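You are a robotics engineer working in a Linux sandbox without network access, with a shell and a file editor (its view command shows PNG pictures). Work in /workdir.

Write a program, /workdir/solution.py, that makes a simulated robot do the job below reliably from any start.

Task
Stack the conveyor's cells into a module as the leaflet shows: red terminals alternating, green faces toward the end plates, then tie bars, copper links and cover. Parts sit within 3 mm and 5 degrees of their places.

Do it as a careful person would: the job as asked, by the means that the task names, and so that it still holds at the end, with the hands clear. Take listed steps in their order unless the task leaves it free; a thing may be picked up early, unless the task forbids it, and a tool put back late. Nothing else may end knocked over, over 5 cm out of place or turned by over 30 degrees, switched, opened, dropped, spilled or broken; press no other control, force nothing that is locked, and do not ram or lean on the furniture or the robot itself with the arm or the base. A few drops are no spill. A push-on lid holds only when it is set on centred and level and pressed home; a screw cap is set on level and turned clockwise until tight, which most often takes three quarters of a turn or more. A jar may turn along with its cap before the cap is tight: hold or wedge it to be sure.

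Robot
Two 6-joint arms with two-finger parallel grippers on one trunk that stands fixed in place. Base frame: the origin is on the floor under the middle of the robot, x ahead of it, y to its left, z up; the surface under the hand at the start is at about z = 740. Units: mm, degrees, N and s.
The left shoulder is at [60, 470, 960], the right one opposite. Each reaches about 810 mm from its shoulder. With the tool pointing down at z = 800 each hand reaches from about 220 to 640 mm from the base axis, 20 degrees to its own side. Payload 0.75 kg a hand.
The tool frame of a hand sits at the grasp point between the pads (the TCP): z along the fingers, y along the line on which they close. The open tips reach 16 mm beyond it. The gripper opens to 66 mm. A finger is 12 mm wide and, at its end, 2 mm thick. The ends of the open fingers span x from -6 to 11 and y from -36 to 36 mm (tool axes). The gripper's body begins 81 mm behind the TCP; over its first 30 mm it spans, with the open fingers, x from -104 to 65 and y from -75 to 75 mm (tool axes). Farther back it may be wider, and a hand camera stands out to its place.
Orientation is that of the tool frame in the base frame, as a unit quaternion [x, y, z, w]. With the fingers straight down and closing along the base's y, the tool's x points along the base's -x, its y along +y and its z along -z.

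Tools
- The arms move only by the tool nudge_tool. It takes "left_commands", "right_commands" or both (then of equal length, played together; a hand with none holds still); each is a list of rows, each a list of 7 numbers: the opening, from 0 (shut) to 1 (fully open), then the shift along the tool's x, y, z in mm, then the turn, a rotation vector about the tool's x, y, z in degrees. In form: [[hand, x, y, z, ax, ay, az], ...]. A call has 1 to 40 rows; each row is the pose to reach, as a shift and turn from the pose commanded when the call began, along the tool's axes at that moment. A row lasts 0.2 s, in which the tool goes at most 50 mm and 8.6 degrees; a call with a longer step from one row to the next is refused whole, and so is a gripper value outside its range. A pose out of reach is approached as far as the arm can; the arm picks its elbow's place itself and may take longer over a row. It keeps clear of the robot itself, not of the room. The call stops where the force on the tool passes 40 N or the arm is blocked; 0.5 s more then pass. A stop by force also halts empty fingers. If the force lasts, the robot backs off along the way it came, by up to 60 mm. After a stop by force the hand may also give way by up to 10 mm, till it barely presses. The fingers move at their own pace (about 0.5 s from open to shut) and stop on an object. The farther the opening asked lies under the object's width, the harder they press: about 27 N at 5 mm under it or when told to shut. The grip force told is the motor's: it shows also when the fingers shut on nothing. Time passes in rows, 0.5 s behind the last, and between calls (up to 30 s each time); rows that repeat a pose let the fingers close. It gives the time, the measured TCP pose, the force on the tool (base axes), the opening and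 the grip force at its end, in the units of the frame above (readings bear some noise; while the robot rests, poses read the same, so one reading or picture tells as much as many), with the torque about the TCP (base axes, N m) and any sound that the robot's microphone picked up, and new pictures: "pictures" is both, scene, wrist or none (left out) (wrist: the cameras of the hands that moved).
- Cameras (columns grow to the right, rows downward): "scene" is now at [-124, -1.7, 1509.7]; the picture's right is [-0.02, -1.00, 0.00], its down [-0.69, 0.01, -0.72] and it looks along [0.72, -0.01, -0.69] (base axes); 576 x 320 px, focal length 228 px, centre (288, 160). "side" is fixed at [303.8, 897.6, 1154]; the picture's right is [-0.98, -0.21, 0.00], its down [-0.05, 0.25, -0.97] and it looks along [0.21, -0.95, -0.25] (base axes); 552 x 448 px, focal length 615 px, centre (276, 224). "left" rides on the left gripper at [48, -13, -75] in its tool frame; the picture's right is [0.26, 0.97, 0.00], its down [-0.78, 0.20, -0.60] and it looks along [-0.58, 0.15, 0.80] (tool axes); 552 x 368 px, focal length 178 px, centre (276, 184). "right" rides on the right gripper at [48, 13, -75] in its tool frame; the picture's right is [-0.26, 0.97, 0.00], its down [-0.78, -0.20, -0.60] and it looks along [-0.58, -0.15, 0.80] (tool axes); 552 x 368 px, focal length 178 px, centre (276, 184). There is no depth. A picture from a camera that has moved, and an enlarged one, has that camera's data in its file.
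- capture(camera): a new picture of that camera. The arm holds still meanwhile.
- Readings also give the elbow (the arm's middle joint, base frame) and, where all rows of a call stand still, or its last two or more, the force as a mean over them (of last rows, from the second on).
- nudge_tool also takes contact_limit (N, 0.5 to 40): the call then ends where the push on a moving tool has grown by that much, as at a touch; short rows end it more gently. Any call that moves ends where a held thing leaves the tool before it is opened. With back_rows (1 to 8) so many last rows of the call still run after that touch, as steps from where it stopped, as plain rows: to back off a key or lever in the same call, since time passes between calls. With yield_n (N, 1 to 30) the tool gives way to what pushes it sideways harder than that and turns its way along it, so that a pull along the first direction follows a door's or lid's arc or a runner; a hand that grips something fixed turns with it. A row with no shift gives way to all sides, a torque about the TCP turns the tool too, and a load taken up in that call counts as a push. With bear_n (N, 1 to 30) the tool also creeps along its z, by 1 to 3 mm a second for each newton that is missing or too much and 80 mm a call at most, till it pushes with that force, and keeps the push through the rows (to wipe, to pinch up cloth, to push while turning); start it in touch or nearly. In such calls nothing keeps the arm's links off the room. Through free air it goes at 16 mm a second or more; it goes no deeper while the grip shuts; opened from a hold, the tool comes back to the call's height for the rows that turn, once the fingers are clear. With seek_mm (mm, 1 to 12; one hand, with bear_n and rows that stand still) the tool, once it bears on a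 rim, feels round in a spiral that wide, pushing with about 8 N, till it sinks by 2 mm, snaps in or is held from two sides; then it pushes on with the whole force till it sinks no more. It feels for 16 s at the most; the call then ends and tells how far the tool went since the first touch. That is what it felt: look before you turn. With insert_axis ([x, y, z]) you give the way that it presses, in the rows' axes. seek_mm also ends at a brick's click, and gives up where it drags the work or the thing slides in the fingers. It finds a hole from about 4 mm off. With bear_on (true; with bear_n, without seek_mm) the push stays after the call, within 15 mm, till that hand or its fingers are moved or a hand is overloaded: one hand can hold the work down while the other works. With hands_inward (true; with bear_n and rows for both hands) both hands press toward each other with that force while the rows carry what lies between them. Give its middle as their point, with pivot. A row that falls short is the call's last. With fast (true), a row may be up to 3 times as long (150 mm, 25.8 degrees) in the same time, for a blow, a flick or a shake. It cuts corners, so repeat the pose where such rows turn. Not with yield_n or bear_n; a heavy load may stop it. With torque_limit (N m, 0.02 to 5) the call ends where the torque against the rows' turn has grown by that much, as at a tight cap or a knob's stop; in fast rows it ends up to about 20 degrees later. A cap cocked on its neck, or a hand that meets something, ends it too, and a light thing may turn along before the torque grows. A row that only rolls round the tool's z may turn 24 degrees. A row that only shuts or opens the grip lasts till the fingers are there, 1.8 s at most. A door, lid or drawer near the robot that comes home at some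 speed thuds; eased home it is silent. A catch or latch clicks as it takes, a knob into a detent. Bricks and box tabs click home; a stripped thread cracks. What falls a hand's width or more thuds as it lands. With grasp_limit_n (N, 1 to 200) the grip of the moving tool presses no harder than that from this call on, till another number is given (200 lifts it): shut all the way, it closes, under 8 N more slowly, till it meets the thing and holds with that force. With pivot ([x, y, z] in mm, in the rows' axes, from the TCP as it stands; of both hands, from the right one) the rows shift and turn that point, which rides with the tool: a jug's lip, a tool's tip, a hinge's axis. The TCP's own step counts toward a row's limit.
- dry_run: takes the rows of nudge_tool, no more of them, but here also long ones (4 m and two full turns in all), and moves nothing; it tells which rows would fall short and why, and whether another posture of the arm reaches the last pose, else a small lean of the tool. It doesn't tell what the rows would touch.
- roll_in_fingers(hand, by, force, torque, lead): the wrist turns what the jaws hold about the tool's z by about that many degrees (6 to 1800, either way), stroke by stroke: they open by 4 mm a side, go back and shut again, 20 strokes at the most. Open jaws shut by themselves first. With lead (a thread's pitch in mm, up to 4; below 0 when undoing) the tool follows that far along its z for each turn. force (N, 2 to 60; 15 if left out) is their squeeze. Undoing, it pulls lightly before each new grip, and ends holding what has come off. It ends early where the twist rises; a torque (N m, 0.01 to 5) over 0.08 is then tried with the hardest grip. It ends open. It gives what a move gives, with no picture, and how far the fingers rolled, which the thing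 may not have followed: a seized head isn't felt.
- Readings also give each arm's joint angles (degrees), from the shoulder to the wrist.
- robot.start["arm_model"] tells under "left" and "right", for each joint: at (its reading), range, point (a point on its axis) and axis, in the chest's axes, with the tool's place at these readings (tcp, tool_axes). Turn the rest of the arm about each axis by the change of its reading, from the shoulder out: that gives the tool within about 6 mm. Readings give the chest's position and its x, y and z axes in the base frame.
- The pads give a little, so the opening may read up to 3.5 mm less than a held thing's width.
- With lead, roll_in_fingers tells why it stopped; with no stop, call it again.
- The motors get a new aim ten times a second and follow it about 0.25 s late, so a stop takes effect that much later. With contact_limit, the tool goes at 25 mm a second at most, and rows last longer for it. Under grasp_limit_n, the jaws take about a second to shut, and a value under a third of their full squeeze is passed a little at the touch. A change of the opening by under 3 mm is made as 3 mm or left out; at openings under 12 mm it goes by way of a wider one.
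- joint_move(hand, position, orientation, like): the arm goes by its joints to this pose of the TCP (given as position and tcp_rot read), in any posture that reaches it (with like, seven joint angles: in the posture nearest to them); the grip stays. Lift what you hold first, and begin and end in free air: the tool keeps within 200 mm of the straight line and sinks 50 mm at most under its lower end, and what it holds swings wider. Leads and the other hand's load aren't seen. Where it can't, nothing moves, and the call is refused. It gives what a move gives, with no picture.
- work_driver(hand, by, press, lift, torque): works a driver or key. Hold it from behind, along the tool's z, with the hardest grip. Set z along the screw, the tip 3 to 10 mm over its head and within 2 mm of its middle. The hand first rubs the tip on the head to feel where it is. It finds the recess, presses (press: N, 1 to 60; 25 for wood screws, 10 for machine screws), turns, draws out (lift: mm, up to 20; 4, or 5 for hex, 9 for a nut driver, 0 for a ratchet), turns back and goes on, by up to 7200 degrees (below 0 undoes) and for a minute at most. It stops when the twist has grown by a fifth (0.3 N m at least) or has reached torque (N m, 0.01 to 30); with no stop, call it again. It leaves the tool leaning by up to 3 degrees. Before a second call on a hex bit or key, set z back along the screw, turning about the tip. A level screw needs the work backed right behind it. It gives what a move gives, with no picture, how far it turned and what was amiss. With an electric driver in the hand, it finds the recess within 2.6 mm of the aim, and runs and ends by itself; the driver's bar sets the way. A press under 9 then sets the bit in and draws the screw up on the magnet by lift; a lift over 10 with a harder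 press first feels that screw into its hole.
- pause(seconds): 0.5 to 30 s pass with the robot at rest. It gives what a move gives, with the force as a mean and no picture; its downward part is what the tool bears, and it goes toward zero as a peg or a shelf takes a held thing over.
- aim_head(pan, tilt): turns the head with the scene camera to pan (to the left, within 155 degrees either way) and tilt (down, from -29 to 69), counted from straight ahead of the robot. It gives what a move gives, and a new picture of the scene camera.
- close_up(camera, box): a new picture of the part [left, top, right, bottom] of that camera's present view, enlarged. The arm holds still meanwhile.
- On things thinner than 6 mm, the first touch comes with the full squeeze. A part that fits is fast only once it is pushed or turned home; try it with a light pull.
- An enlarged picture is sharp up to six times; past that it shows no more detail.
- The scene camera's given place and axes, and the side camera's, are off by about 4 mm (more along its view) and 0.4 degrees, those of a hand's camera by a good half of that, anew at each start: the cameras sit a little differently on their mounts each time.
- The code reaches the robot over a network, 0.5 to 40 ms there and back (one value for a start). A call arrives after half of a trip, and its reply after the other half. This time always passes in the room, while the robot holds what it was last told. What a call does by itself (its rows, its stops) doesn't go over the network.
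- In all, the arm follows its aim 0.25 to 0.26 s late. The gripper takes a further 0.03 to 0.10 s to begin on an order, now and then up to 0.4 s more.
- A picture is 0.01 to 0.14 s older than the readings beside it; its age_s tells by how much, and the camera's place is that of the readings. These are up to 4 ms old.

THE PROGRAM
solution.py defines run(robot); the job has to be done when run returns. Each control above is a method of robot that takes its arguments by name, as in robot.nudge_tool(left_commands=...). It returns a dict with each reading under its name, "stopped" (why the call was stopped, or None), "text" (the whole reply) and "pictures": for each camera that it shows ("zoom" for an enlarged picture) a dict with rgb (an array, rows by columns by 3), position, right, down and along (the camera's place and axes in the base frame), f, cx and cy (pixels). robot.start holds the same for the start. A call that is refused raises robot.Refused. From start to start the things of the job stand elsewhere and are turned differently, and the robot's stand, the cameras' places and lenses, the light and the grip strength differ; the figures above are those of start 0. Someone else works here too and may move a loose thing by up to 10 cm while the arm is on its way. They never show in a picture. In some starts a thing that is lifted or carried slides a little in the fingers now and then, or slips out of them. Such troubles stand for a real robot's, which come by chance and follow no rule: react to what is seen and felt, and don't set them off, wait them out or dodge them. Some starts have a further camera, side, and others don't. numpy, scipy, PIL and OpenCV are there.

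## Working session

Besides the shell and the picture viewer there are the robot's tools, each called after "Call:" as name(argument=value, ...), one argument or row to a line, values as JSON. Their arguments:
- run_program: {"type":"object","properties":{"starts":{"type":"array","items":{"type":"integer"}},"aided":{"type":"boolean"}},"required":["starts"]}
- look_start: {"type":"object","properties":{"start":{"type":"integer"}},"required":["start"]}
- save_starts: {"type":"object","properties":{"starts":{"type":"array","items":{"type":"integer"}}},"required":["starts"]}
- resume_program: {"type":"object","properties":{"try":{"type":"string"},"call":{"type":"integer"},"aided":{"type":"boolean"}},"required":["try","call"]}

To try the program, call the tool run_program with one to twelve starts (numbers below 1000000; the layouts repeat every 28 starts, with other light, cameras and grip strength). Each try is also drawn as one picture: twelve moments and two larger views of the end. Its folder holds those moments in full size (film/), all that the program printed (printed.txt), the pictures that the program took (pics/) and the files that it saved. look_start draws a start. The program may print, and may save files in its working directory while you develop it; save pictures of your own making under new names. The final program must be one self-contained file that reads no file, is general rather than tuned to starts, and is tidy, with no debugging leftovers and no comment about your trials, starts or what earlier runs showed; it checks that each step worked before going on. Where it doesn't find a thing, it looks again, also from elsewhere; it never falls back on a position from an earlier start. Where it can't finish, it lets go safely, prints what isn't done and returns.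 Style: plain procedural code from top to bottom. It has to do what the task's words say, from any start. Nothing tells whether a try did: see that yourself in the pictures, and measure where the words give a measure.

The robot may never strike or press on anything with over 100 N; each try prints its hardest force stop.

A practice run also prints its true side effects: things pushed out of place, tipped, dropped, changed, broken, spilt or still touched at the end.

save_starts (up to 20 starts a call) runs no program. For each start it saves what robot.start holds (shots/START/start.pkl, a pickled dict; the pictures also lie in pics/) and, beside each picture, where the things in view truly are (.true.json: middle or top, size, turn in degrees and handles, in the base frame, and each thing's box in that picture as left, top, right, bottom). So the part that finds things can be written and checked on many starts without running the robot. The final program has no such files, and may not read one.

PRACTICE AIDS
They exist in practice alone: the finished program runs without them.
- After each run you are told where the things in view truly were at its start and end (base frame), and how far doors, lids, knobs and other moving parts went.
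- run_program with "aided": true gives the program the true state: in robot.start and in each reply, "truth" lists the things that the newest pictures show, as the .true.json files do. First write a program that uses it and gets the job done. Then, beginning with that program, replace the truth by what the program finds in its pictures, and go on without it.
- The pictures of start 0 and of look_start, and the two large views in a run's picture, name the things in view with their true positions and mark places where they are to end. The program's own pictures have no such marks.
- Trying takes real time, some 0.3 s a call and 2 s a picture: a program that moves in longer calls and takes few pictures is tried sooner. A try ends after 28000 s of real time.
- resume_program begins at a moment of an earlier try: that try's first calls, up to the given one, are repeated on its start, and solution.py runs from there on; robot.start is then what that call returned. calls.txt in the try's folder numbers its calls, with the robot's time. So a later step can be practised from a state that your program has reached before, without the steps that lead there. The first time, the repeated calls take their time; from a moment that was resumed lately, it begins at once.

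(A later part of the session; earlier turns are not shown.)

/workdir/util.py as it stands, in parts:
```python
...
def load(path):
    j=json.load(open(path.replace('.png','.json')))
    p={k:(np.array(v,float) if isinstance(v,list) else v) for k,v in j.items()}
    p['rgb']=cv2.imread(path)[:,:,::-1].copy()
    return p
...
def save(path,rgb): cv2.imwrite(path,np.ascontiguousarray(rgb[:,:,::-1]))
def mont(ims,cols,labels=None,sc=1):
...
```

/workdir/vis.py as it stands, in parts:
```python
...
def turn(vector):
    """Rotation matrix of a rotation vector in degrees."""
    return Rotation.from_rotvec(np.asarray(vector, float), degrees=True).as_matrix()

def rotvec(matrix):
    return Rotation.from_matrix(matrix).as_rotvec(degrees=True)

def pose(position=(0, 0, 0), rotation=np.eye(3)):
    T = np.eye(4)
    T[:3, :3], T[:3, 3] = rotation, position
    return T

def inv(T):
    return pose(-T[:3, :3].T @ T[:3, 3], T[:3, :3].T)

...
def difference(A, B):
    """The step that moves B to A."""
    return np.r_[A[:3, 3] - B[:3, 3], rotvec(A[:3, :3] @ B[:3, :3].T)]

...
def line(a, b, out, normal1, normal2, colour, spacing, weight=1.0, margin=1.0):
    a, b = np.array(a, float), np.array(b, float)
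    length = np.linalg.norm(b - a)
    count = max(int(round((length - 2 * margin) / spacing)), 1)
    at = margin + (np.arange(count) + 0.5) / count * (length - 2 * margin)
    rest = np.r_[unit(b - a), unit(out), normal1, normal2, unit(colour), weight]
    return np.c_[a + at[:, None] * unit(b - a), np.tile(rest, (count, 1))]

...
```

```bash
cd /workdir && cat solution.py cal1.py cal2.py dev.py util.py mont.py; ls runs; ls runs/009_start0 runs/009_start0/pics | head -80
```

```text
import numpy as np, cv2, pickle, time
from scipy.spatial.transform import Rotation as R
D=R.from_quat([0,1,0,0])

def run(robot):
    log=[]; rng=np.random.default_rng(5)
    cells=[t['centre'] for t in robot.start['truth'] if 'cell' in t['name']]
    cx=min(c[0] for c in cells); cy=min(c[1] for c in cells)
    B=np.array([cx+120,cy-305,760.])
    def keep(tag,hand,r,p): log.append((tag,hand,{k:v for k,v in r.items() if k!='pictures'},p))
    def go(hand,P,M):
        return robot.joint_move(hand=hand,position=[float(v) for v in P],orientation=[float(v) for v in M.as_quat()])
    go('left',[200,750,1080],D); go('right',[120,-800,1080],D)
    r=robot.aim_head(pan=-10,tilt=50); keep('scene','scene',r,r['pictures']['scene'])
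    p=r['pictures']['scene']
    def proj(X):
        d=np.array(X)-p['position']; return np.array([p['cx'],p['cy']])+p['f']*np.array([d@p['right'],d@p['down']])/(d@p['along'])
    for X in (B,[cx+108,cy+83,850]):
        u,v=proj(X); w=p['f']*.26; keep('scene','scene',r,robot.close_up(camera='scene',box=[u-w,v-w/1.8,u+w,v+w/1.8])['pictures']['zoom'])
    for hand,s,C in (('right',-1,B+[-20,-40,0]),('left',1,np.array([cx+60,cy+80,860.]))):
        n=0
        while n<22:
            P=C+[rng.uniform(-90,70),rng.uniform(-110,110),rng.uniform(110,200) if s<0 else rng.uniform(90,150)]
            v=P[:2]-[60,470*s]; az=np.arctan2(v[1],v[0])+rng.normal()*0.5; lean=rng.choice([0,0,rng.uniform(0,35)])
            M=R.from_rotvec(np.radians(lean)*np.array([np.sin(az),-np.cos(az),0]))*R.from_euler('z',rng.uniform(-100,100)-s*30,degrees=True)*D
            if np.linalg.norm(P-M.apply([0,0,200])-[60,470*s,960])>595: continue
            try: r=go(hand,P,M)
            except robot.Refused as e: print(e); continue
            keep('cal',hand,r,robot.capture(camera=hand)['pictures'][hand]); n+=1
            if n in (3,9,15):
                for d in ([8,0,0,0,0,0],[-16,0,0,0,0,0],[8,0,0,0,0,8],[0,0,0,0,0,-8]):
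                    r=robot.nudge_tool(**{hand+'_commands':[[1]+d]},pictures='wrist'); keep('rev',hand,r,r['pictures'][hand])
        go(hand,[330,420*s,960] if s<0 else [330,640,1000],D)
        for o in (1,0.7,0.4,0.15,0):
            r=robot.nudge_tool(**{hand+'_commands':[[o,0,0,0,0,0,0]]*3},pictures='wrist'); keep('finger',hand,r,r['pictures'][hand])
            if o in (0.4,0): keep('finger',hand,r,robot.close_up(camera=hand,box=[207,130,345,222])['pictures']['zoom'])
        go(hand,[160,780*s,1080],D)
    pickle.dump((log,cells),open('log.pkl','wb'))
from dev import *
from models import *
import sys,json
out={}
for s in map(int,sys.argv[1:]):
    L,cells=pickle.load(open(f'runs/009_start{s}/log.pkl','rb'))
    things=json.load(open(f'shots/{s}/pics/000_scene.true.json'))['things']
    parts=[(CELL,pose(np.array(c)-52*Z,turn(90*Z))) for c in cells]
    O=pose((cells[0][0],cells[0][1],740))
    def world(parts,O):
        e=np.vstack([placed(m[0],inv(O)@T) for m,T in parts]); return (e,NO_BOX),[(T,m[1]) for m,T in parts]
    def wfit(pics,parts,O,guess,c):
        # axis-aligned parts only
        e=np.vstack([placed(m[0],inv(O)@T) for m,T in parts]); b=np.vstack([np.sort(apply(inv(O)@T,m[1]),1) for m,T in parts])
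        return fit(pics,(e,b),guess,c)
    sc=[as_picture(l[3]) for l in L if l[0]=='scene']
    T,sh,_=wfit(sc[2:],parts,O,O,camcov(sc[0],O,4,.4)); corr=O@inv(T)
    for p in sc: p['pose']=corr@p['pose']
    B0=pose((cells[0][0]+125,cells[0][1]-305,740)); Tb,sh2,_=fit(sc[1:2],BASE,B0,spread([8,8,.3],.05,1))
    print(s,'scene',round(sh,2),round(sh2,2),difference(T,O),'base rel',difference(Tb,O))
    B=pose(Tb[:3,3]); parts.append((BASE,B)); rng=np.random.default_rng(0); D=[]
    for tag,hand,r,p in L:
        if tag not in('cal','rev'): continue
        p=as_picture(p); p['mask']=darkmask(p); c=camcov(p,O,4,2); res=[]
        for k in range(8):
            T1=moved(O,np.linalg.cholesky(c)@rng.normal(size=6)*(k>0))
            T,sh,I=wfit([p],parts,O,T1,c); res.append((sh,T,I))
            if k>=1 and sum(abs(r_[0]-max(x[0] for x in res))<.01 for r_ in res)>=2 and max(x[0] for x in res)>.6: break
        sh,T,I=max(res,key=lambda r:r[0]); true=O@inv(T)@p['pose']
        D.append((tag,hand,r,p['pose'],true,sh,I,T))
    out[s]=D
    pickle.dump(D,open(f'tmp/cal{s}.pkl','wb'))
    print([round(d[5],2) for d in D][::4])
from dev import *
import kin
from kin import Rx,Ry,Rz,SG
def chain(h,q):
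    s=SG[h]; p=np.array([60,-470.*s,960]); M=np.eye(3); P=[];A=[]
    for ax,a,link in ((s*Z,q[0],(0,0,0)),(Y,q[1],(60,0,300)),(Y,q[2],(0,0,300)),(s*Z,q[3],(0,0,0)),(Y,q[4],(0,0,0)),(s*Z,q[5],(0,0,200))):
        P.append(p); A.append(M@ax); M=M@turn(ax*a); p=p+M@link
    return pose(p,M),np.array(P),np.array(A)
def torques(h,q):
    T,P,A=chain(h,q); ms=[((P[1]+P[2])/2,1.5,2),((P[2]+P[3])/2,1.0,3),(apply(T,[0,0,-140]),1.0,6)]
    t=np.zeros(6)
    for c,m,n in ms: t[:n]+=(np.cross(c-P[:n],-9.81e-3*m*Z)*A[:n]).sum(1)
    return t
if __name__=='__main__':
  for s in (0,2,3,16):
    D=pickle.load(open(f'tmp/cal{s}.pkl','rb'))
    for h in ('right','left'):
        d=[x for x in D if x[1]==h and x[5]>.55]
        Q=np.array([np.array(x[2][h+'_joint angles'])[[0,1,3,4,5,6]] for x in d])
        tool=[pose(x[2][h+'_position'],Rotation.from_quat(x[2][h+'_tcp_rot']).as_matrix()) for x in d]
        mount=[inv(t)@x[3] for t,x in zip(tool,d)]; mount=pose(np.mean([m[:3,3] for m in mount],0),Rotation.from_matrix([m[:3,:3] for m in mount]).mean().as_matrix())
        tool=[x[3]@inv(mount) for x in d]
        tq=np.array([torques(h,q) for q in Q]); ch=[chain(h,q) for q in Q]
        Js=[np.r_[np.cross(A,T[:3,3]-P).T*np.pi/180,A.T] for T,P,A in ch]
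        E=np.array([difference(x[4]@inv(mount),t) for x,t in zip(d,tool)])
        if s==0: print(mount.round(4))
        print('==',s,h,len(d),'raw rms',np.sqrt((E**2).mean(0)))
        W=np.r_[1,1,1,4,4,4]
        for name in('off','off+comp'):
            A=[]
            for J,t,T in zip(Js,tq,tool):
                Mt=np.kron(np.eye(2),T[:3,:3]); cols=[J,Mt,np.eye(6)[:,:3]]
                if name!='off': cols.append(J*t)
                A.append(np.hstack(cols))
            A=np.array(A); sig=np.r_[[3]*6,[3]*3,[.5]*3,[1]*3,[2]*6][:A.shape[2]]
            AA=np.vstack([(A*W[:,None]).reshape(-1,A.shape[2]),np.diag(1/sig)]); x=np.linalg.lstsq(AA,np.r_[(E*W).ravel(),np.zeros(len(sig))],rcond=None)[0]
            res=E-A@x; print(name,'rms',np.sqrt((res**2).mean(0)),'\n   off',x[:6],'mount',x[6:12],'w',x[12:15],'comp',x[15:])
        if s==0 and h=='right':
            for dd,r,J,t,q in zip(d,res,Js,tq,Q): print(dd[0],r,np.linalg.solve(J,r),t[[1,2,3,4]],round(dd[5],2))
from vis import *
from util import load, save, mont
import pickle, glob
from scipy.optimize import least_squares
np.set_printoptions(suppress=True,linewidth=200,precision=2)
def overlay(pic,model,T,others=(),sc=1,im=None,vis=visible_edges):
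    idx,uv,n,J=vis(pic,model[0],T,[(T,model[1]),*others])
    if im is None: im=cv2.resize(pic['rgb'],None,fx=sc,fy=sc,interpolation=cv2.INTER_CUBIC)
    if len(idx)==0: return im
    h,pl=peaks(edge_strength(pic,uv,n,model[0][idx,15:18],5))
    ok=((h>0)&(abs(pl)<1.2)).any(1)
    for p,o in zip(uv,ok):
        cv2.circle(im,tuple(((p+0.5)*sc*16-8).astype(int)),18,(255,255,0) if o else (255,0,255),-1,cv2.LINE_AA,4)
    return im
def refine(build,par,views,fixed=(),iters=4,psig=3.0,widths=(3,2,1.3,1.0)):
    """views: list of [pics,T,guess,cov]; refines the model dimensions and the poses together"""
    par=dict(par); free=[k for k in par if k not in fixed]; p0=dict(par)
    for it in range(iters):
        width=widths[min(it,len(widths)-1)]
        e,b=build(**par); D=[]
        for k in free:
            q=dict(par); q[k]+=1e-3; e2=build(**q)[0]
            if e2.shape!=e.shape: q[k]-=2e-3; D.append((e[:,:3]-build(**q)[0][:,:3])/1e-3)
            else: D.append((e2[:,:3]-e[:,:3])/1e-3)
        D=np.array(D); n=len(free); N=n+6*len(views); H=np.zeros((N,N)); g=np.zeros(N); rs=[]
        H[:n,:n]+=np.eye(n)/psig**2; g[:n]+=np.array([p0[k]-par[k] for k in free])/psig**2
        for i,v in enumerate(views):
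            pics,T,guess,cov=v; sl=slice(n+6*i,n+6*i+6); pr=np.linalg.inv(cov); H[sl,sl]+=pr; g[sl]+=pr@difference(guess,T)
            for pic in pics:
                idx,uv,nr,J=visible_edges(pic,e,T,[(T,b)])
                if not len(idx): continue
                h,pl=peaks(edge_strength(pic,uv,nr,e[idx,15:18],12)); m=h**2*np.exp(-.5*(pl/width)**2); j=m.argmax(1); r=np.arange(len(j))
                w=m[r,j]*e[idx,18]*2; A=np.zeros((len(j),N)); A[:,sl]=J; A[:,:n]=np.einsum('nc,knc->nk',J[:,:3]@T[:3,:3],D[:,idx])
                H+=(A.T*w)@A; g+=(A.T*w)@pl[r,j]; rs.append(pl[r,j][w>0.1])
        x=np.linalg.solve(H,g)
        for k,d in zip(free,x): par[k]+=d
        for i,v in enumerate(views): v[1]=moved(v[1],x[n+6*i:][:6])
    sd=np.sqrt(np.diag(np.linalg.inv(H)))[:n]
    print(' '.join('%s=%.2f(%.2f)'%(k,par[k],s) for k,s in zip(free,sd)),'rms %.2f'%np.sqrt(np.mean(np.concatenate(rs)**2)))
    return par
def camcov(pic,T,s=5,a=2.5):
    A=lever(T[:3,3]-pic['pose'][:3,3]); return A@spread(s,a)@A.T
def darkmask(pic):
    g=pic['smooth'].max(2)<62
    g=cv2.morphologyEx(g.astype(np.uint8),cv2.MORPH_OPEN,np.ones((9,9)))
    n,l=cv2.connectedComponents(g); keep=set(l[-1])-{0}
    return cv2.dilate(np.isin(l,list(keep)).astype(np.uint8),np.ones((7,7)))>0
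def groups(L,tag):
    G=[]
    for l in L:
        if l[0]!=tag: continue
        p=as_picture(l[3])
        if p['f']<179: G.append([p])
        else: G[-1].append(p)
    return G
import json, cv2, numpy as np, glob
def load(path):
    j=json.load(open(path.replace('.png','.json')))
    p={k:(np.array(v,float) if isinstance(v,list) else v) for k,v in j.items()}
    p['rgb']=cv2.imread(path)[:,:,::-1].copy()
    return p
def proj(p,X):
    d=np.asarray(X,float)-p['position']; z=d@p['along']
    return np.stack([p['cx']+p['f']*(d@p['right'])/z,p['cy']+p['f']*(d@p['down'])/z],-1)
def ortho(ps,z,xr,yr,s):
    xs=np.arange(xr[1],xr[0],-1/s); ys=np.arange(yr[1],yr[0],-1/s)
    G=np.stack(list(np.meshgrid(xs,ys,indexing='ij'))+[np.full((len(xs),len(ys)),float(z))],-1)
    out=np.zeros(G.shape,np.uint8)
    for p in ps:
        uv=(proj(p,G)-0.5).astype(np.float32); h,w=p['rgb'].shape[:2]
        m=(uv[...,0]>=0)&(uv[...,0]<=w-1)&(uv[...,1]>=0)&(uv[...,1]<=h-1)
        out[m]=cv2.remap(p['rgb'],uv[...,0],uv[...,1],cv2.INTER_LINEAR)[m]
    return out
def save(path,rgb): cv2.imwrite(path,np.ascontiguousarray(rgb[:,:,::-1]))
def mont(ims,cols,labels=None,sc=1):
    ims=[cv2.resize(i,None,fx=sc,fy=sc,interpolation=cv2.INTER_AREA if sc<1 else cv2.INTER_CUBIC) if sc!=1 else i.copy() for i in ims]
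    h=max(i.shape[0] for i in ims); w=max(i.shape[1] for i in ims)
    M=np.zeros(((len(ims)+cols-1)//cols*h,cols*w,3),np.uint8)
    for k,i in enumerate(ims):
        i=np.ascontiguousarray(i)
        if labels: cv2.putText(i,str(labels[k]),(3,14),0,0.5,(255,255,0),1)
        M[k//cols*h:k//cols*h+i.shape[0],k%cols*w:k%cols*w+i.shape[1]]=i
    return M
import sys, cv2, numpy as np
# usage: mont.py out cols scale files...
out, cols, sc = sys.argv[1], int(sys.argv[2]), float(sys.argv[3])
ims=[]
for f in sys.argv[4:]:
    im=cv2.imread(f); im=cv2.resize(im,None,fx=sc,fy=sc,interpolation=cv2.INTER_CUBIC if sc>1 else cv2.INTER_AREA)
    cv2.putText(im,'/'.join(f.split('/')[-3::2]),(3,12),0,0.4,(0,255,255),1)
    ims.append(im)
h=max(i.shape[0] for i in ims); w=max(i.shape[1] for i in ims)
rows=(len(ims)+cols-1)//cols
M=np.zeros((rows*h,cols*w,3),np.uint8)
for k,i in enumerate(ims): M[k//cols*h:k//cols*h+i.shape[0],k%cols*w:k%cols*w+i.shape[1]]=i
cv2.imwrite(out,M)
003_start0
004_start0
005_start0
005_start1
005_start10
005_start11
005_start2
005_start3
005_start4
005_start5
005_start6
005_start7
005_start8
005_start9
006_start7
007_start0
008_start0
009_start0
009_start16
009_start2
009_start3
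runs/009_start0:
calls.txt
film
film.png
log.pkl
pics
printed.txt
solution.py

runs/009_start0/pics:
000_left.json
000_left.png
000_right.json
000_right.png
000_scene.json
000_scene.png
000_side.json
000_side.png
004_scene.json
004_scene.png
005_zoom.json
005_zoom.png
006_zoom.json
006_zoom.png
008_right.json
008_right.png
010_right.json
010_right.png
013_right.json
013_right.png
014_right.json
014_right.png
015_right.json
015_right.png
016_right.json
016_right.png
017_right.json
017_right.png
020_right.json
020_right.png
022_right.json
022_right.png
024_right.json
024_right.png
026_right.json
026_right.png
029_right.json
029_right.png
031_right.json
031_right.png
032_right.json
032_right.png
033_right.json
033_right.png
034_right.json
034_right.png
035_right.json
035_right.png
038_right.json
038_right.png
040_right.json
040_right.png
042_right.json
042_right.png
044_right.json
044_right.png
047_right.json
047_right.png
049_right.json
049_right.png
050_right.json
050_right.png
051_right.json
051_right.png
052_right.json
052_right.png
053_right.json
053_right.png
056_right.json
056_right.png
```

View /workdir/start0/pics/000_scene.png

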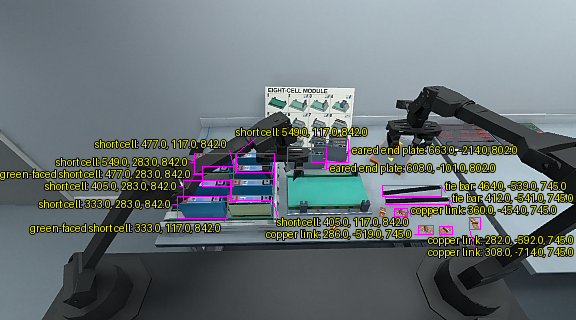

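View /workdir/start0/pics/000_left.png

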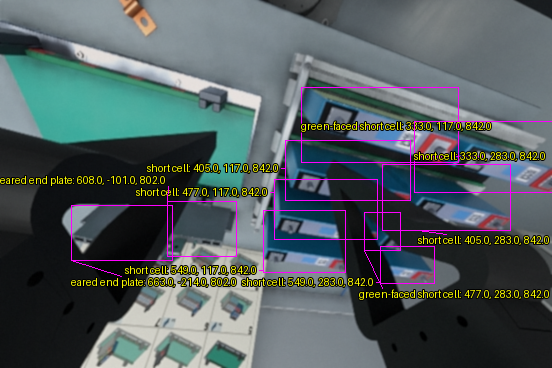

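```bash
cd /workdir && cat > tmp/f1.py <<'E'
import sys; sys.path.insert(0,'.')
from dev import *
L,cells=pickle.load(open('runs/009_start0/log.pkl','rb'))
ims=[];lab=[]
for tag,hand,r,p in L:
    if tag=='finger' and hand=='right':
        im=p['rgb'].astype(np.float32)/255; ims.append((im**0.55*255).astype(np.uint8)); lab.append('%s %.1f f%.0f'%(hand,r[hand+'_finger_gap'],p['f']))
print(lab,[i.shape for i in ims])
save('tmp/f.png',mont([ims[i] for i in (0,1,2,3,5,6)],2,[lab[i] for i in (0,1,2,3,5,6)]))
print(L[-1][2]['text'])
E
python3 tmp/f1.py
```

```text
['right 66.0 f178', 'right 46.0 f178', 'right 26.0 f178', 'right 26.0 f712', 'right 10.0 f178', 'right 0.0 f178', 'right 0.0 f712'] [(368, 552, 3), (368, 552, 3), (368, 552, 3), (368, 552, 3), (368, 552, 3), (368, 552, 3), (368, 552, 3)]
time_s: 125.8
left_position: [329.5, 639.2, 992.8]
left_tcp_rot: [0.001, 1.0, -0.005, -0.011]
left_force: [2.3, 1.3, 0.2]
left_mean force: [1.8, 1.17, 0.06]
left_ft_torque: [-0.04, 0.03, -0.01]
left_finger_gap: 0.0
left_finger_force: 21.6
left_joint angles: [-32.1, -5.3, 0.0, 109.1, -0.1, 77.6, -32.3]
left_elbow: [87.0, 487.0, 1264.1]
right_position: [160.0, -779.6, 1075.5]
right_tcp_rot: [0.001, 1.0, 0.007, -0.003]
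right_force: [-0.3, 0.8, 0.7]
right_mean force: [0.06, 0.22, 0.03]
right_ft_torque: [0.02, 0.01, -0.01]
right_finger_gap: 0.0
right_finger_force: 21.7
right_joint angles: [-72.0, -5.9, 0.0, 93.8, -0.2, 93.0, -72.0]
right_elbow: [68.8, -496.9, 1265.0]
left joints allow a turn about the tool's z of: [140.0, -200.0]
chest position: [-0.0, 0.1, 959.9]
chest axes: [[1.0, 0.0, 0.0], [0.0, 1.0, 0.0], [0.0, 0.0, 1.0]]
head pan, tilt: [-10.0, 50.0]
```

View /workdir/tmp/f.png

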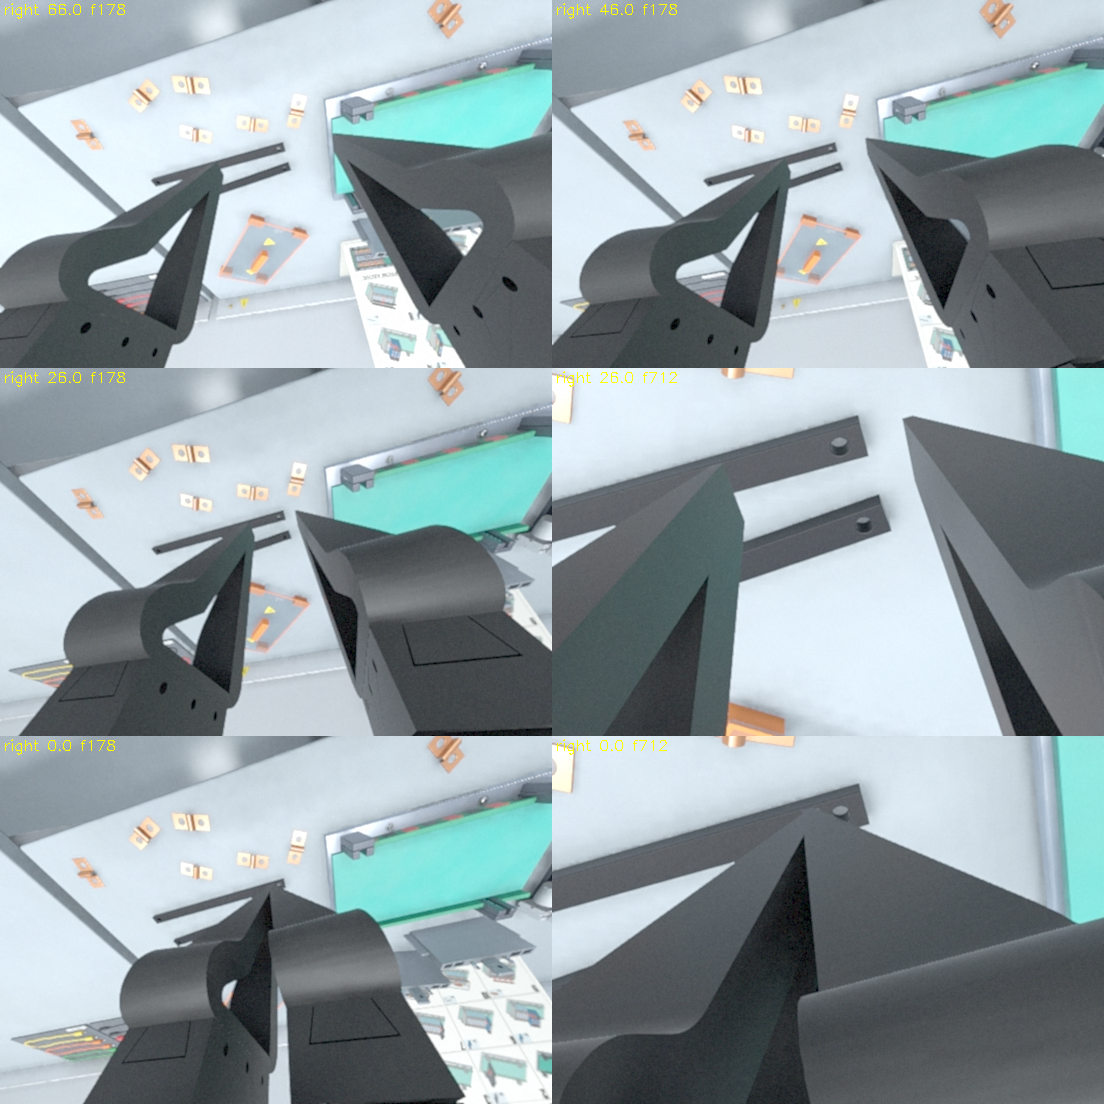

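```bash
cd /workdir && ls runs/006_start7 runs/007_start0 runs/004_start0 runs/003_start0; cat runs/007_start0/solution.py; head -c 2500 runs/007_start0/printed.txt; cat runs/009_start0/pics/008_right.json
```

```text
runs/003_start0:
calls.txt
film
film.png
pics
printed.txt
solution.py

runs/004_start0:
calls.txt
film
film.png
pics
printed.txt
solution.py

runs/006_start7:
calls.txt
film
film.png
pics
printed.txt
solution.py

runs/007_start0:
calls.txt
film
film.png
log.pkl
pics
printed.txt
solution.py
import numpy as np, cv2, pickle, time
from scipy.spatial.transform import Rotation as R

def run(robot):
    log=[]
    def rec(tag,r,cmd=None):
        log.append((tag,{k:v for k,v in r.items() if k!='pictures'},None if cmd is None else cmd.copy(),time.time()))
    rec('s',robot.start)
    r = robot.joint_move(hand='left', position=[250, 600, 1050], orientation=[0,1,0,0])
    D=R.from_quat([0,1,0,0]).as_matrix()
    for P in ([435,-200,950.],[300,-500,850.]):
        c=np.array(P)
        r = robot.joint_move(hand='right', position=list(c), orientation=[0,1,0,0]); rec('jm',r,c)
        r = robot.pause(seconds=2); rec('pause',r,c)
        for ax in range(3):
            for sg,n in ((1,10),(-1,20),(1,10)):
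                for i in range(n):
                    d=np.zeros(3); d[ax]=sg*1.0
                    r=robot.nudge_tool(right_commands=[[1]+list(D.T@d)+[0,0,0]]); c=c+d; rec('step',r,c)
        r = robot.pause(seconds=20); rec('pause',r,c)
    for i in range(5):
        r=robot.capture(camera='right'); rec('cap',r)
    pickle.dump(log,open('log.pkl','wb'))
{"position": [418.8, -159.4, 983.8], "right": [0.0471, 0.9988, -0.0165], "down": [0.8124, -0.0287, 0.5824], "along": [0.5811, -0.0409, -0.8128], "f": 178.0, "cx": 276.0, "cy": 184.0, "age_s": 0.033}
```

```bash
cd /workdir && cat > arm.py <<'E'
from vis import *
SIDE = {'left': -1, 'right': 1}
LINKS = np.array([(0, 0, 0), (60, 0, 300), (0, 0, 300), (0, 0, 0), (0, 0, 0), (0, 0, 200)], float)
DOWN = turn(180 * Y)

def shoulder(hand):
    return np.array([60, -470 * SIDE[hand], 960.0])

def chain(hand, q):
    """Tool pose at the joint angles q, and its change for a degree of each joint."""
    p, M, points, axes = shoulder(hand), np.eye(3), [], []
    for axis, angle, link in zip((SIDE[hand] * Z, Y, Y, SIDE[hand] * Z, Y, SIDE[hand] * Z), q, LINKS):
        points.append(p)
        axes.append(M @ axis)
        M = M @ turn(axis * angle)
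        p = p + M @ link
    return pose(p, M), np.r_[np.radians(np.cross(axes, p - np.array(points))).T, np.array(axes).T]

def joints(hand, T):
    """Joint angles for a tool pose, with the elbow up."""
    w = T[:3, 3] - 200 * T[:3, 2] - shoulder(hand)
    upper, slant = np.hypot(60, 300), np.arctan2(60, 300)
    bend = np.arccos(np.clip((w @ w - upper ** 2 - 300 ** 2) / (600 * upper), -1, 1))
    swing = np.arctan2(w[1], w[0])
    lift = np.arctan2(np.hypot(w[0], w[1]), w[2]) - np.arctan2(300 * np.sin(bend), upper + 300 * np.cos(bend))
    N = (turn(np.degrees(swing) * Z) @ turn(np.degrees(lift + bend) * Y)).T @ T[:3, :3]
    wrist = np.arctan2(N[1, 2], N[0, 2]), np.arccos(np.clip(N[2, 2], -1, 1)), np.arctan2(N[2, 1], -N[2, 0])
    return np.degrees([swing, lift - slant, bend + slant, *wrist]) * [SIDE[hand], 1, 1, SIDE[hand], 1, SIDE[hand]]
E
cat > tmp/t.py <<'E'
import sys; sys.path.insert(0,'.')
from arm import *
import pickle
np.set_printoptions(suppress=True,linewidth=200,precision=2)
L,_=pickle.load(open('runs/009_start0/log.pkl','rb'))
E=[]
for tag,h,r,p in L:
    if tag=='cal':
        T=pose(r[h+'_position'],Rotation.from_quat(r[h+'_tcp_rot']).as_matrix()); q=np.delete(r[h+'_joint angles'],2)
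        E.append(np.r_[joints(h,T)-q,difference(chain(h,q)[0],T)])
E=np.array(E); print(E[:22].mean(0),E[:22].std(0),E[22:].mean(0),E[22:].std(0),sep='\n')
s=pickle.load(open('shots/0/start.pkl','rb')); print(s['arm_model']['right'])
E
python3 tmp/t.py
cat > exp_a.py <<'E'
import pickle
def run(robot):
    log=[]; h='right'; rng=np.random.default_rng(1)
    robot.joint_move(hand='left', position=[250, 600, 1050], orientation=[0,1,0,0])
    st={}
    def send(qs,tag):
        rows=[]
        for q in qs:
            D=inv(st['T'])@chain(h,q)[0]; rows.append([1.0]+[float(v) for v in np.r_[D[:3,3],rotvec(D[:3,:3])]])
        r=robot.nudge_tool(right_commands=rows); st['T']=chain(h,qs[-1])[0]
        log.append((tag,np.array(qs[-1]),{k:v for k,v in r.items() if k!='pictures'})); return r
    for P in ([455,-150,900.],):
        T=pose(P,DOWN); robot.joint_move(hand=h,position=list(P),orientation=[0,1,0,0]); st['T']=T; q0=joints(h,T); q=q0.copy()
        step=np.array([.05,.15,.12,.06,.06,.06])
        for sg,n in ((1,16),(-1,32),(1,24)):
            for i in range(n):
                q=q+sg*step; send([q],'stair')
        d=np.array([.2,.9,.65,.25,.3,.25])*[1,1,-1,1,1,1]
        for name,amps,rep in (('d1',[3,2.6,2.2,1.8,1.4,1,.6],1),('d2',[2,1.6,1.3,1,.7],2),('d3',[5,4.5,4,3.5,3,2.5,2,1.5,1,.5],1)):
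            for i in range(10):
                q=q0+rng.normal(size=6)*[.5,1,1,1,1,1]
                send([q+d*a*(-1)**k for k,a in enumerate(amps) for _ in range(rep)]+[q],name)
        for i in range(25):
            q=q0+rng.normal(size=6)*[1,2,2,2,2,2]; send([(q+joints(h,st['T']))/2,q],'jump'); send([q],'again')
    pickle.dump(log,open('log.pkl','wb'))
E
cat > build.py <<'E'
import sys,re
out=[]
for f in sys.argv[1:]:
    out.append(''.join(l for l in open(f) if not re.match(r'from (vis|arm|models|body|see|move|task) import',l)))
open('solution.py','w').write('\n'.join(out))
E
python3 build.py vis.py arm.py exp_a.py
```

```text
[ 0.01 -0.11  0.11  0.   -0.02  0.03  0.39  0.21 -0.29 -0.01  0.01  0.03]
[0.04 0.06 0.08 0.07 0.1  0.08 0.19 0.26 0.26 0.07 0.08 0.06]
[-0.   -0.12  0.1  -0.02 -0.01  0.03  0.28 -0.34 -0.4   0.01  0.03 -0.04]
[0.03 0.04 0.06 0.08 0.07 0.07 0.25 0.23 0.32 0.08 0.05 0.05]
{'at': [13.63, 1.69, 0.0, 95.84, -0.08, 83.33, 13.45], 'range': [[-175.0, 175.0], [-104.0, 70.0], [0.0, 0.0], [2.0, 178.0], [-175.0, 175.0], [-105.0, 126.0], [-175.0, 175.0]], 'point': [[60.0, -470.0, -48.1], [60.0, -470.0, 0.0], [60.0, -470.0, 0.0], [126.4, -453.9, 298.1], [319.1, -407.1, 271.9], [415.5, -383.8, 258.8], [414.0, -384.3, 154.1]], 'axis': [[0.0, 0.0, 1.0], [-0.2357, 0.9718, 0.0], [0.0, 0.0, 0.0], [-0.2357, 0.9718, 0.0], [0.9634, 0.2337, -0.131], [-0.2359, 0.9718, -0.0014], [-0.0141, -0.0049, -0.9999]], 'slides': [False, False, False, False, False, False, False], 'tcp': [412.7, -384.8, 59.1], 'tool_axes': [[-0.9999, -0.0026, 0.0133], [-0.0026, 1.0, -0.0049], [-0.0133, -0.0049, -0.9999]]}
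```

Call:
run_program(
  starts=[0,2],
)

```text
start 0: the program crashed; ended at 105 s after 95 calls; force stops 0; side effects: none; picture: runs/010_start0/film.png
truly, at the start (base frame, mm): green-faced short cell middle [333.0, 117.0, 842.0], turned -180.0 degrees; short cell middle [405.0, 117.0, 842.0], turned -180.0 degrees; short cell middle [477.0, 117.0, 842.0], turned -180.0 degrees; short cell middle [549.0, 117.0, 842.0], turned -180.0 degrees; short cell middle [333.0, 283.0, 842.0], turned -180.0 degrees; short cell middle [405.0, 283.0, 842.0], turned -180.0 degrees; short cell middle [549.0, 283.0, 842.0], turned -180.0 degrees; green-faced short cell middle [477.0, 283.0, 842.0], turned -180.0 degrees; eared end plate middle [663.0, -214.0, 802.0], turned -12.0 degrees; tie bar middle [412.0, -541.0, 745.0], turned -89.0 degrees; eared end plate middle [608.0, -101.0, 802.0], turned 0.0 degrees; tie bar middle [464.0, -539.0, 745.0], turned -84.0 degrees; copper link middle [282.0, -592.0, 745.0], turned 112.0 degrees; copper link middle [360.0, -454.0, 745.0], turned -114.0 degrees; copper link middle [286.0, -519.0, 745.0], turned 72.0 degrees; copper link middle [308.0, -714.0, 745.0], turned -10.0 degrees
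truly, at the end (base frame, mm): green-faced short cell middle [333.0, 117.0, 842.0], turned -180.0 degrees; short cell middle [405.0, 117.0, 842.0], turned -180.0 degrees; short cell middle [477.0, 117.0, 842.0], turned -180.0 degrees; short cell middle [549.0, 117.0, 842.0], turned -180.0 degrees; short cell middle [333.0, 283.0, 842.0], turned -180.0 degrees; short cell middle [405.0, 283.0, 842.0], turned -180.0 degrees; short cell middle [549.0, 283.0, 842.0], turned -180.0 degrees; green-faced short cell middle [477.0, 283.0, 842.0], turned -180.0 degrees; eared end plate middle [663.0, -214.0, 802.0], turned -12.0 degrees; tie bar middle [412.0, -541.0, 745.0], turned -89.0 degrees; eared end plate middle [608.0, -101.0, 802.0], turned 0.0 degrees; tie bar middle [464.0, -539.0, 745.0], turned -84.0 degrees; copper link middle [282.0, -592.0, 745.0], turned 112.0 degrees; copper link middle [360.0, -454.0, 745.0], turned -114.0 degrees; copper link middle [286.0, -519.0, 745.0], turned 72.0 degrees; copper link middle [308.0, -714.0, 745.0], turned -10.0 degrees
Traceback (most recent call last):
  File "solution.py", line 286, in run
    send([q+d*a*(-1)**k for k,a in enumerate(amps) for _ in range(rep)]+[q],name)
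    ~~~~^^^^^^^^^^^^^^^^^^^^^^^^^^^^^^^^^^^^^^^^^^^^^^^^^^^^^^^^^^^^^^^^^^^^^^^^^
  File "solution.py", line 274, in send
    r=robot.nudge_tool(right_commands=rows); st['T']=chain(h,qs[-1])[0]
Refused: row 2 steps farther than a row can; nothing moved

start 2: the program crashed; ended at 105 s after 95 calls; force stops 0; side effects: none; picture: runs/010_start2/film.png
truly, at the start (base frame, mm): green-faced short cell middle [333.0, 17.0, 842.0], turned -180.0 degrees; short cell middle [405.0, 17.0, 842.0], turned -180.0 degrees; short cell middle [477.0, 17.0, 842.0], turned -180.0 degrees; short cell middle [549.0, 17.0, 842.0], turned -180.0 degrees; short cell middle [333.0, 183.0, 842.0], turned -180.0 degrees; short cell middle [405.0, 183.0, 842.0], turned -180.0 degrees; short cell middle [549.0, 183.0, 842.0], turned -180.0 degrees; green-faced short cell middle [477.0, 183.0, 842.0], turned -180.0 degrees; eared end plate middle [598.0, -389.0, 802.0], turned 0.0 degrees; tie bar middle [407.0, -607.0, 745.0], turned -93.0 degrees; eared end plate middle [656.0, -202.0, 802.0], turned -22.0 degrees; tie bar middle [464.0, -617.0, 745.0], turned -88.0 degrees; copper link middle [288.0, -340.0, 745.0], turned -76.0 degrees; copper link middle [362.0, -591.0, 745.0], turned -97.0 degrees; copper link middle [290.0, -795.0, 745.0], turned 111.0 degrees; copper link middle [311.0, -553.0, 745.0], turned 80.0 degrees
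truly, at the end (base frame, mm): green-faced short cell middle [333.0, 17.0, 842.0], turned -180.0 degrees; short cell middle [405.0, 17.0, 842.0], turned -180.0 degrees; short cell middle [477.0, 17.0, 842.0], turned -180.0 degrees; short cell middle [549.0, 17.0, 842.0], turned -180.0 degrees; short cell middle [333.0, 183.0, 842.0], turned -180.0 degrees; short cell middle [405.0, 183.0, 842.0], turned -180.0 degrees; short cell middle [549.0, 183.0, 842.0], turned -180.0 degrees; green-faced short cell middle [477.0, 183.0, 842.0], turned -180.0 degrees; eared end plate middle [598.0, -389.0, 802.0], turned 0.0 degrees; tie bar middle [407.0, -607.0, 745.0], turned -93.0 degrees; eared end plate middle [656.0, -202.0, 802.0], turned -22.0 degrees; tie bar middle [464.0, -617.0, 745.0], turned -88.0 degrees; copper link middle [288.0, -340.0, 745.0], turned -76.0 degrees; copper link middle [362.0, -591.0, 745.0], turned -97.0 degrees; copper link middle [290.0, -795.0, 745.0], turned 111.0 degrees; copper link middle [311.0, -553.0, 745.0], turned 80.0 degrees
Traceback (most recent call last):
  File "solution.py", line 286, in run
    send([q+d*a*(-1)**k for k,a in enumerate(amps) for _ in range(rep)]+[q],name)
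    ~~~~^^^^^^^^^^^^^^^^^^^^^^^^^^^^^^^^^^^^^^^^^^^^^^^^^^^^^^^^^^^^^^^^^^^^^^^^^
  File "solution.py", line 274, in send
    r=robot.nudge_tool(right_commands=rows); st['T']=chain(h,qs[-1])[0]
Refused: row 2 steps farther than a row can; nothing moved
```

```bash
cd /workdir && python3 - <<'E'
s=open('exp_a.py').read()
s=s.replace(",('d3',[5,4.5,4,3.5,3,2.5,2,1.5,1,.5],1)",",('d3',[2,1.8,1.6,1.4,1.2,1,.8],1)")
s=s.replace("def run(robot):\n    log=[];","def run(robot):\n    log=[]\n    try: run2(robot,log)\n    finally: pickle.dump(log,open('log.pkl','wb'))\ndef run2(robot,log):\n   ")
open('exp_a.py','w').write(s)
E
python3 build.py vis.py arm.py exp_a.py
```

```text
(no output)
```

Call:
run_program(
  starts=[0],
)

```text
start 0: the program ran to its end; ended at 167 s after 154 calls; force stops 0; side effects: none; picture: runs/011_start0/film.png
truly, at the start (base frame, mm): green-faced short cell middle [333.0, 117.0, 842.0], turned -180.0 degrees; short cell middle [405.0, 117.0, 842.0], turned -180.0 degrees; short cell middle [477.0, 117.0, 842.0], turned -180.0 degrees; short cell middle [549.0, 117.0, 842.0], turned -180.0 degrees; short cell middle [333.0, 283.0, 842.0], turned -180.0 degrees; short cell middle [405.0, 283.0, 842.0], turned -180.0 degrees; short cell middle [549.0, 283.0, 842.0], turned -180.0 degrees; green-faced short cell middle [477.0, 283.0, 842.0], turned -180.0 degrees; eared end plate middle [663.0, -214.0, 802.0], turned -12.0 degrees; tie bar middle [412.0, -541.0, 745.0], turned -89.0 degrees; eared end plate middle [608.0, -101.0, 802.0], turned 0.0 degrees; tie bar middle [464.0, -539.0, 745.0], turned -84.0 degrees; copper link middle [282.0, -592.0, 745.0], turned 112.0 degrees; copper link middle [360.0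, -454.0, 745.0], turned -114.0 degrees; copper link middle [286.0, -519.0, 745.0], turned 72.0 degrees; copper link middle [308.0, -714.0, 745.0], turned -10.0 degrees
truly, at the end (base frame, mm): green-faced short cell middle [333.0, 117.0, 842.0], turned -180.0 degrees; short cell middle [405.0, 117.0, 842.0], turned -180.0 degrees; short cell middle [477.0, 117.0, 842.0], turned -180.0 degrees; short cell middle [549.0, 117.0, 842.0], turned -180.0 degrees; short cell middle [333.0, 283.0, 842.0], turned -180.0 degrees; short cell middle [405.0, 283.0, 842.0], turned -180.0 degrees; short cell middle [549.0, 283.0, 842.0], turned -180.0 degrees; green-faced short cell middle [477.0, 283.0, 842.0], turned -180.0 degrees; eared end plate middle [663.0, -214.0, 802.0], turned -12.0 degrees; tie bar middle [412.0, -541.0, 745.0], turned -89.0 degrees; eared end plate middle [608.0, -101.0, 802.0], turned 0.0 degrees; tie bar middle [464.0, -539.0, 745.0], turned -84.0 degrees; copper link middle [282.0, -592.0, 745.0], turned 112.0 degrees; copper link middle [360.0, -454.0, 745.0], turned -114.0 degrees; copper link middle [286.0, -519.0, 745.0], turned 72.0 degrees; copper link middle [308.0, -714.0, 745.0], turned -10.0 degrees
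```

```bash
cd /workdir && cat > plot.py <<'E'
import numpy as np, cv2
COL=[(200,0,0),(0,140,0),(0,0,220),(200,120,0),(150,0,150),(0,150,150),(80,80,80)]
def plot(series,title='',size=(370,260),dots=True,lines=True):
    w,h=size; im=np.full((h,w,3),255,np.uint8)
    xs=np.concatenate([np.asarray(s[0],float) for s in series]); ys=np.concatenate([np.asarray(s[1],float) for s in series])
    x0,x1,y0,y1=xs.min(),xs.max()+1e-9,ys.min(),ys.max()+1e-9
    f=lambda x,y:np.c_[40+(np.asarray(x)-x0)/(x1-x0)*(w-50),h-20-(np.asarray(y)-y0)/(y1-y0)*(h-40)].astype(np.int32)
    for v in np.linspace(y0,y1,5):
        p=f([x0,x1],[v,v]); cv2.line(im,tuple(p[0]),tuple(p[1]),(225,225,225)); cv2.putText(im,'%.3g'%v,(0,p[0,1]+4),0,.35,(0,0,0))
    for v in np.linspace(x0,x1,5):
        p=f([v,v],[y0,y1]); cv2.line(im,tuple(p[0]),tuple(p[1]),(225,225,225)); cv2.putText(im,'%.3g'%v,(p[0,0]-14,h-5),0,.35,(0,0,0))
    for k,s in enumerate(series):
        p=f(s[0],s[1])
        if lines: cv2.polylines(im,[p],False,COL[k%7],1,cv2.LINE_AA)
        if dots:
            for a in p: cv2.circle(im,tuple(a),2,COL[k%7],-1)
    cv2.putText(im,title,(45,13),0,.45,(0,0,0)); return im
E
cat > tmp/t.py <<'E'
import sys; sys.path.insert(0,'.')
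from arm import *
from dev import *
from plot import plot
L=pickle.load(open('runs/011_start0/log.pkl','rb')); h='right'
rd=lambda r:pose(r[h+'_position'],Rotation.from_quat(r[h+'_tcp_rot']).as_matrix())
tag=np.array([l[0] for l in L]); C=np.array([l[1] for l in L]); Q=np.array([joints(h,rd(l[2])) for l in L]); Q2=np.array([np.delete(l[2][h+'_joint angles'],2) for l in L])
m=tag=='stair'
save('tmp/f.png',mont([plot([(C[m,j]-C[0,j],Q[m,j]-C[0,j]),(C[m,j]-C[0,j],Q2[m,j]-C[0,j])],'j%d'%j) for j in range(6)],3))
for t in('d1','d2','d3'):
    m=tag==t; E=(Q+Q2)[m]/2-C[m]; D=np.array([difference(rd(l[2]),chain(h,l[1])[0]) for l in L if l[0]==t]); print(t,E.mean(0),E.std(0),D.mean(0),D.std(0))
i=np.flatnonzero(tag=='jump'); s=np.sign(C[i]-Q[i-1]-[0,-1.1,-.4,0,0,0])
for k in i[:12]: print(C[k]-Q[k-1],(Q+Q2)[k]/2-C[k],(Q+Q2)[k+1]/2-C[k])
E
python3 tmp/t.py
```

```text
d1 [-0.04  1.38 -0.01 -0.05  0.46 -0.03] [0.07 0.13 0.28 0.08 0.22 0.09] [ -2.22  -2.34 -11.83  -1.19   1.37  -0.01] [0.94 0.62 0.92 0.13 0.1  0.1 ]
d2 [ 0.05  1.25  0.22 -0.05  0.19  0.06] [0.1  0.25 0.21 0.13 0.11 0.15] [ -2.78  -1.91 -12.03  -1.08   1.24  -0.02] [0.83 0.66 1.68 0.13 0.17 0.11]
d3 [-0.02  1.43  0.13 -0.02  0.31 -0.03] [0.08 0.21 0.23 0.08 0.14 0.16] [ -2.43  -2.23 -13.04  -1.16   1.41   0.01] [0.78 0.35 1.47 0.11 0.15 0.15]
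[ 1.4  -1.67 -1.55  6.94  0.86 -3.63] [-0.09  1.69  0.47 -0.19 -0.    0.2 ] [-0.11  1.66  0.41 -0.11  0.05  0.17]
[-1.17 -1.78 -1.66 -5.33 -2.79  4.56] [ 0.08  1.86  0.08  0.13  0.86 -0.1 ] [ 0.06  1.81  0.08  0.19  0.46 -0.03]
[ 1.7  -7.38  3.08 -3.79  2.68 -2.12] [-0.28  2.35 -0.83  0.41  0.2  -0.19] [-0.25  2.16 -0.47  0.09  0.19 -0.18]
[-0.19  1.21  3.98  7.24 -4.51  0.52] [ 0.11  0.16 -0.53 -0.2   1.03 -0.14] [ 0.03  0.23 -0.5  -0.06  0.98 -0.12]
[-1.25  1.87 -5.7  -0.23 -0.8  -1.25] [0.15 0.08 1.   0.01 0.52 0.22] [ 0.16  0.1   0.9  -0.02  0.51  0.14]
[ 1.01 -1.28  1.14 -4.85  1.13 -1.95] [-0.2   1.31  0.07  0.22 -0.06  0.02] [-0.19  1.29  0.15  0.09 -0.09  0.06]
[-0.78 -0.29 -0.46  1.2  -0.13  3.76] [ 0.14  0.46  0.24 -0.03  0.34 -0.15] [ 0.13  0.44  0.29  0.06  0.28 -0.18]
[-0.02 -0.21 -1.03 -1.21 -2.17 -0.34] [ 0.01  0.53  0.31  0.36  0.82 -0.04] [ 0.02  0.52  0.33  0.33  0.78 -0.02]
[-0.84 -1.68  1.67  1.56  0.95 -5.08] [ 0.02  1.75 -0.66 -0.1   0.27  0.38] [ 0.02  1.73 -0.39 -0.03  0.25 -0.11]
[ 1.55  0.35 -3.23  0.78 -0.86  1.83] [-0.12  0.8   0.06  0.07  0.8  -0.36] [-0.12  0.83  0.    0.12  0.83 -0.3 ]
[-0.22 -1.65  3.2  -4.82  4.21  1.28] [-0.12  1.67 -0.65  0.3  -0.03 -0.48] [-0.13  1.61 -0.36  0.25 -0.13 -0.47]
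[-1.49  0.04 -0.85  3.67 -4.13  1.52] [-0.08  0.55  0.12 -0.37  0.7  -0.14] [-0.08  0.62  0.09 -0.27  0.63 -0.15]
```

View /workdir/tmp/f.png

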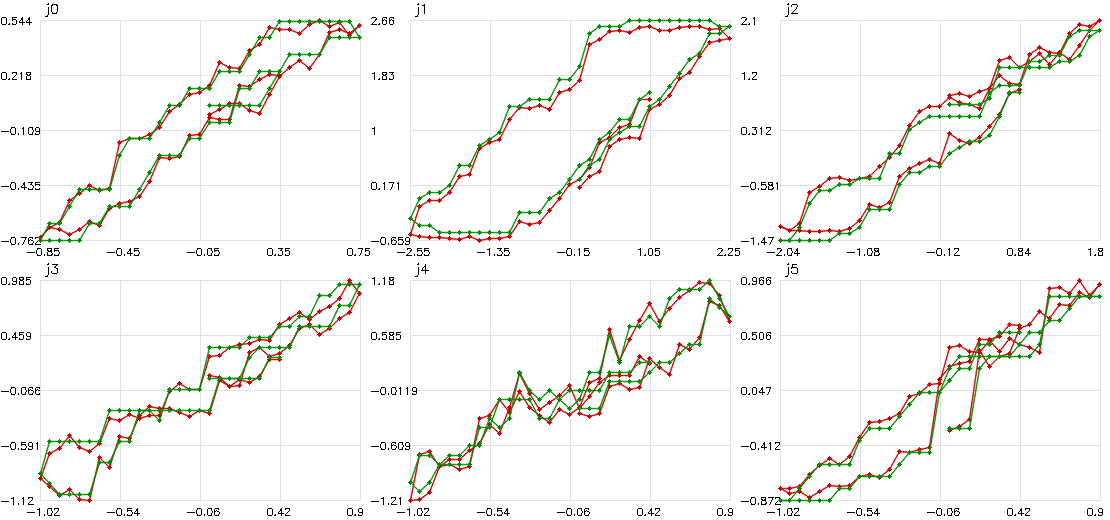

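```bash
cd /workdir && cat > tmp/t.py <<'E'
import sys; sys.path.insert(0,'.')
from arm import *
from dev import *
from plot import plot
h='right'
rd=lambda r:pose(r[h+'_position'],Rotation.from_quat(r[h+'_tcp_rot']).as_matrix())
L=pickle.load(open('runs/011_start0/log.pkl','rb')); L=[l for l in L if l[0]=='stair']
T0=chain(h,L[0][1])[0]
C=np.array([difference(chain(h,l[1])[0],T0) for l in L]); R=np.array([difference(rd(l[2]),T0) for l in L])
ims=[plot([(C[:,j],R[:,j])],'cart%d'%j) for j in range(6)]
L=pickle.load(open('runs/007_start0/log.pkl','rb')); L=[l for l in L if l[0]=='step'][:120]
C=np.array([joints(h,pose(l[2],DOWN)) for l in L]); Q=np.array([np.delete(l[1][h+'_joint angles'],2) for l in L])
ims+=[plot([(np.arange(120),C[:,j]-C[0,j]),(np.arange(120),Q[:,j]-C[0,j])],'007 j%d'%j,dots=False) for j in range(6)]
save('tmp/f.png',mont(ims,3))
E
python3 tmp/t.py
```

```text
(no output)
```

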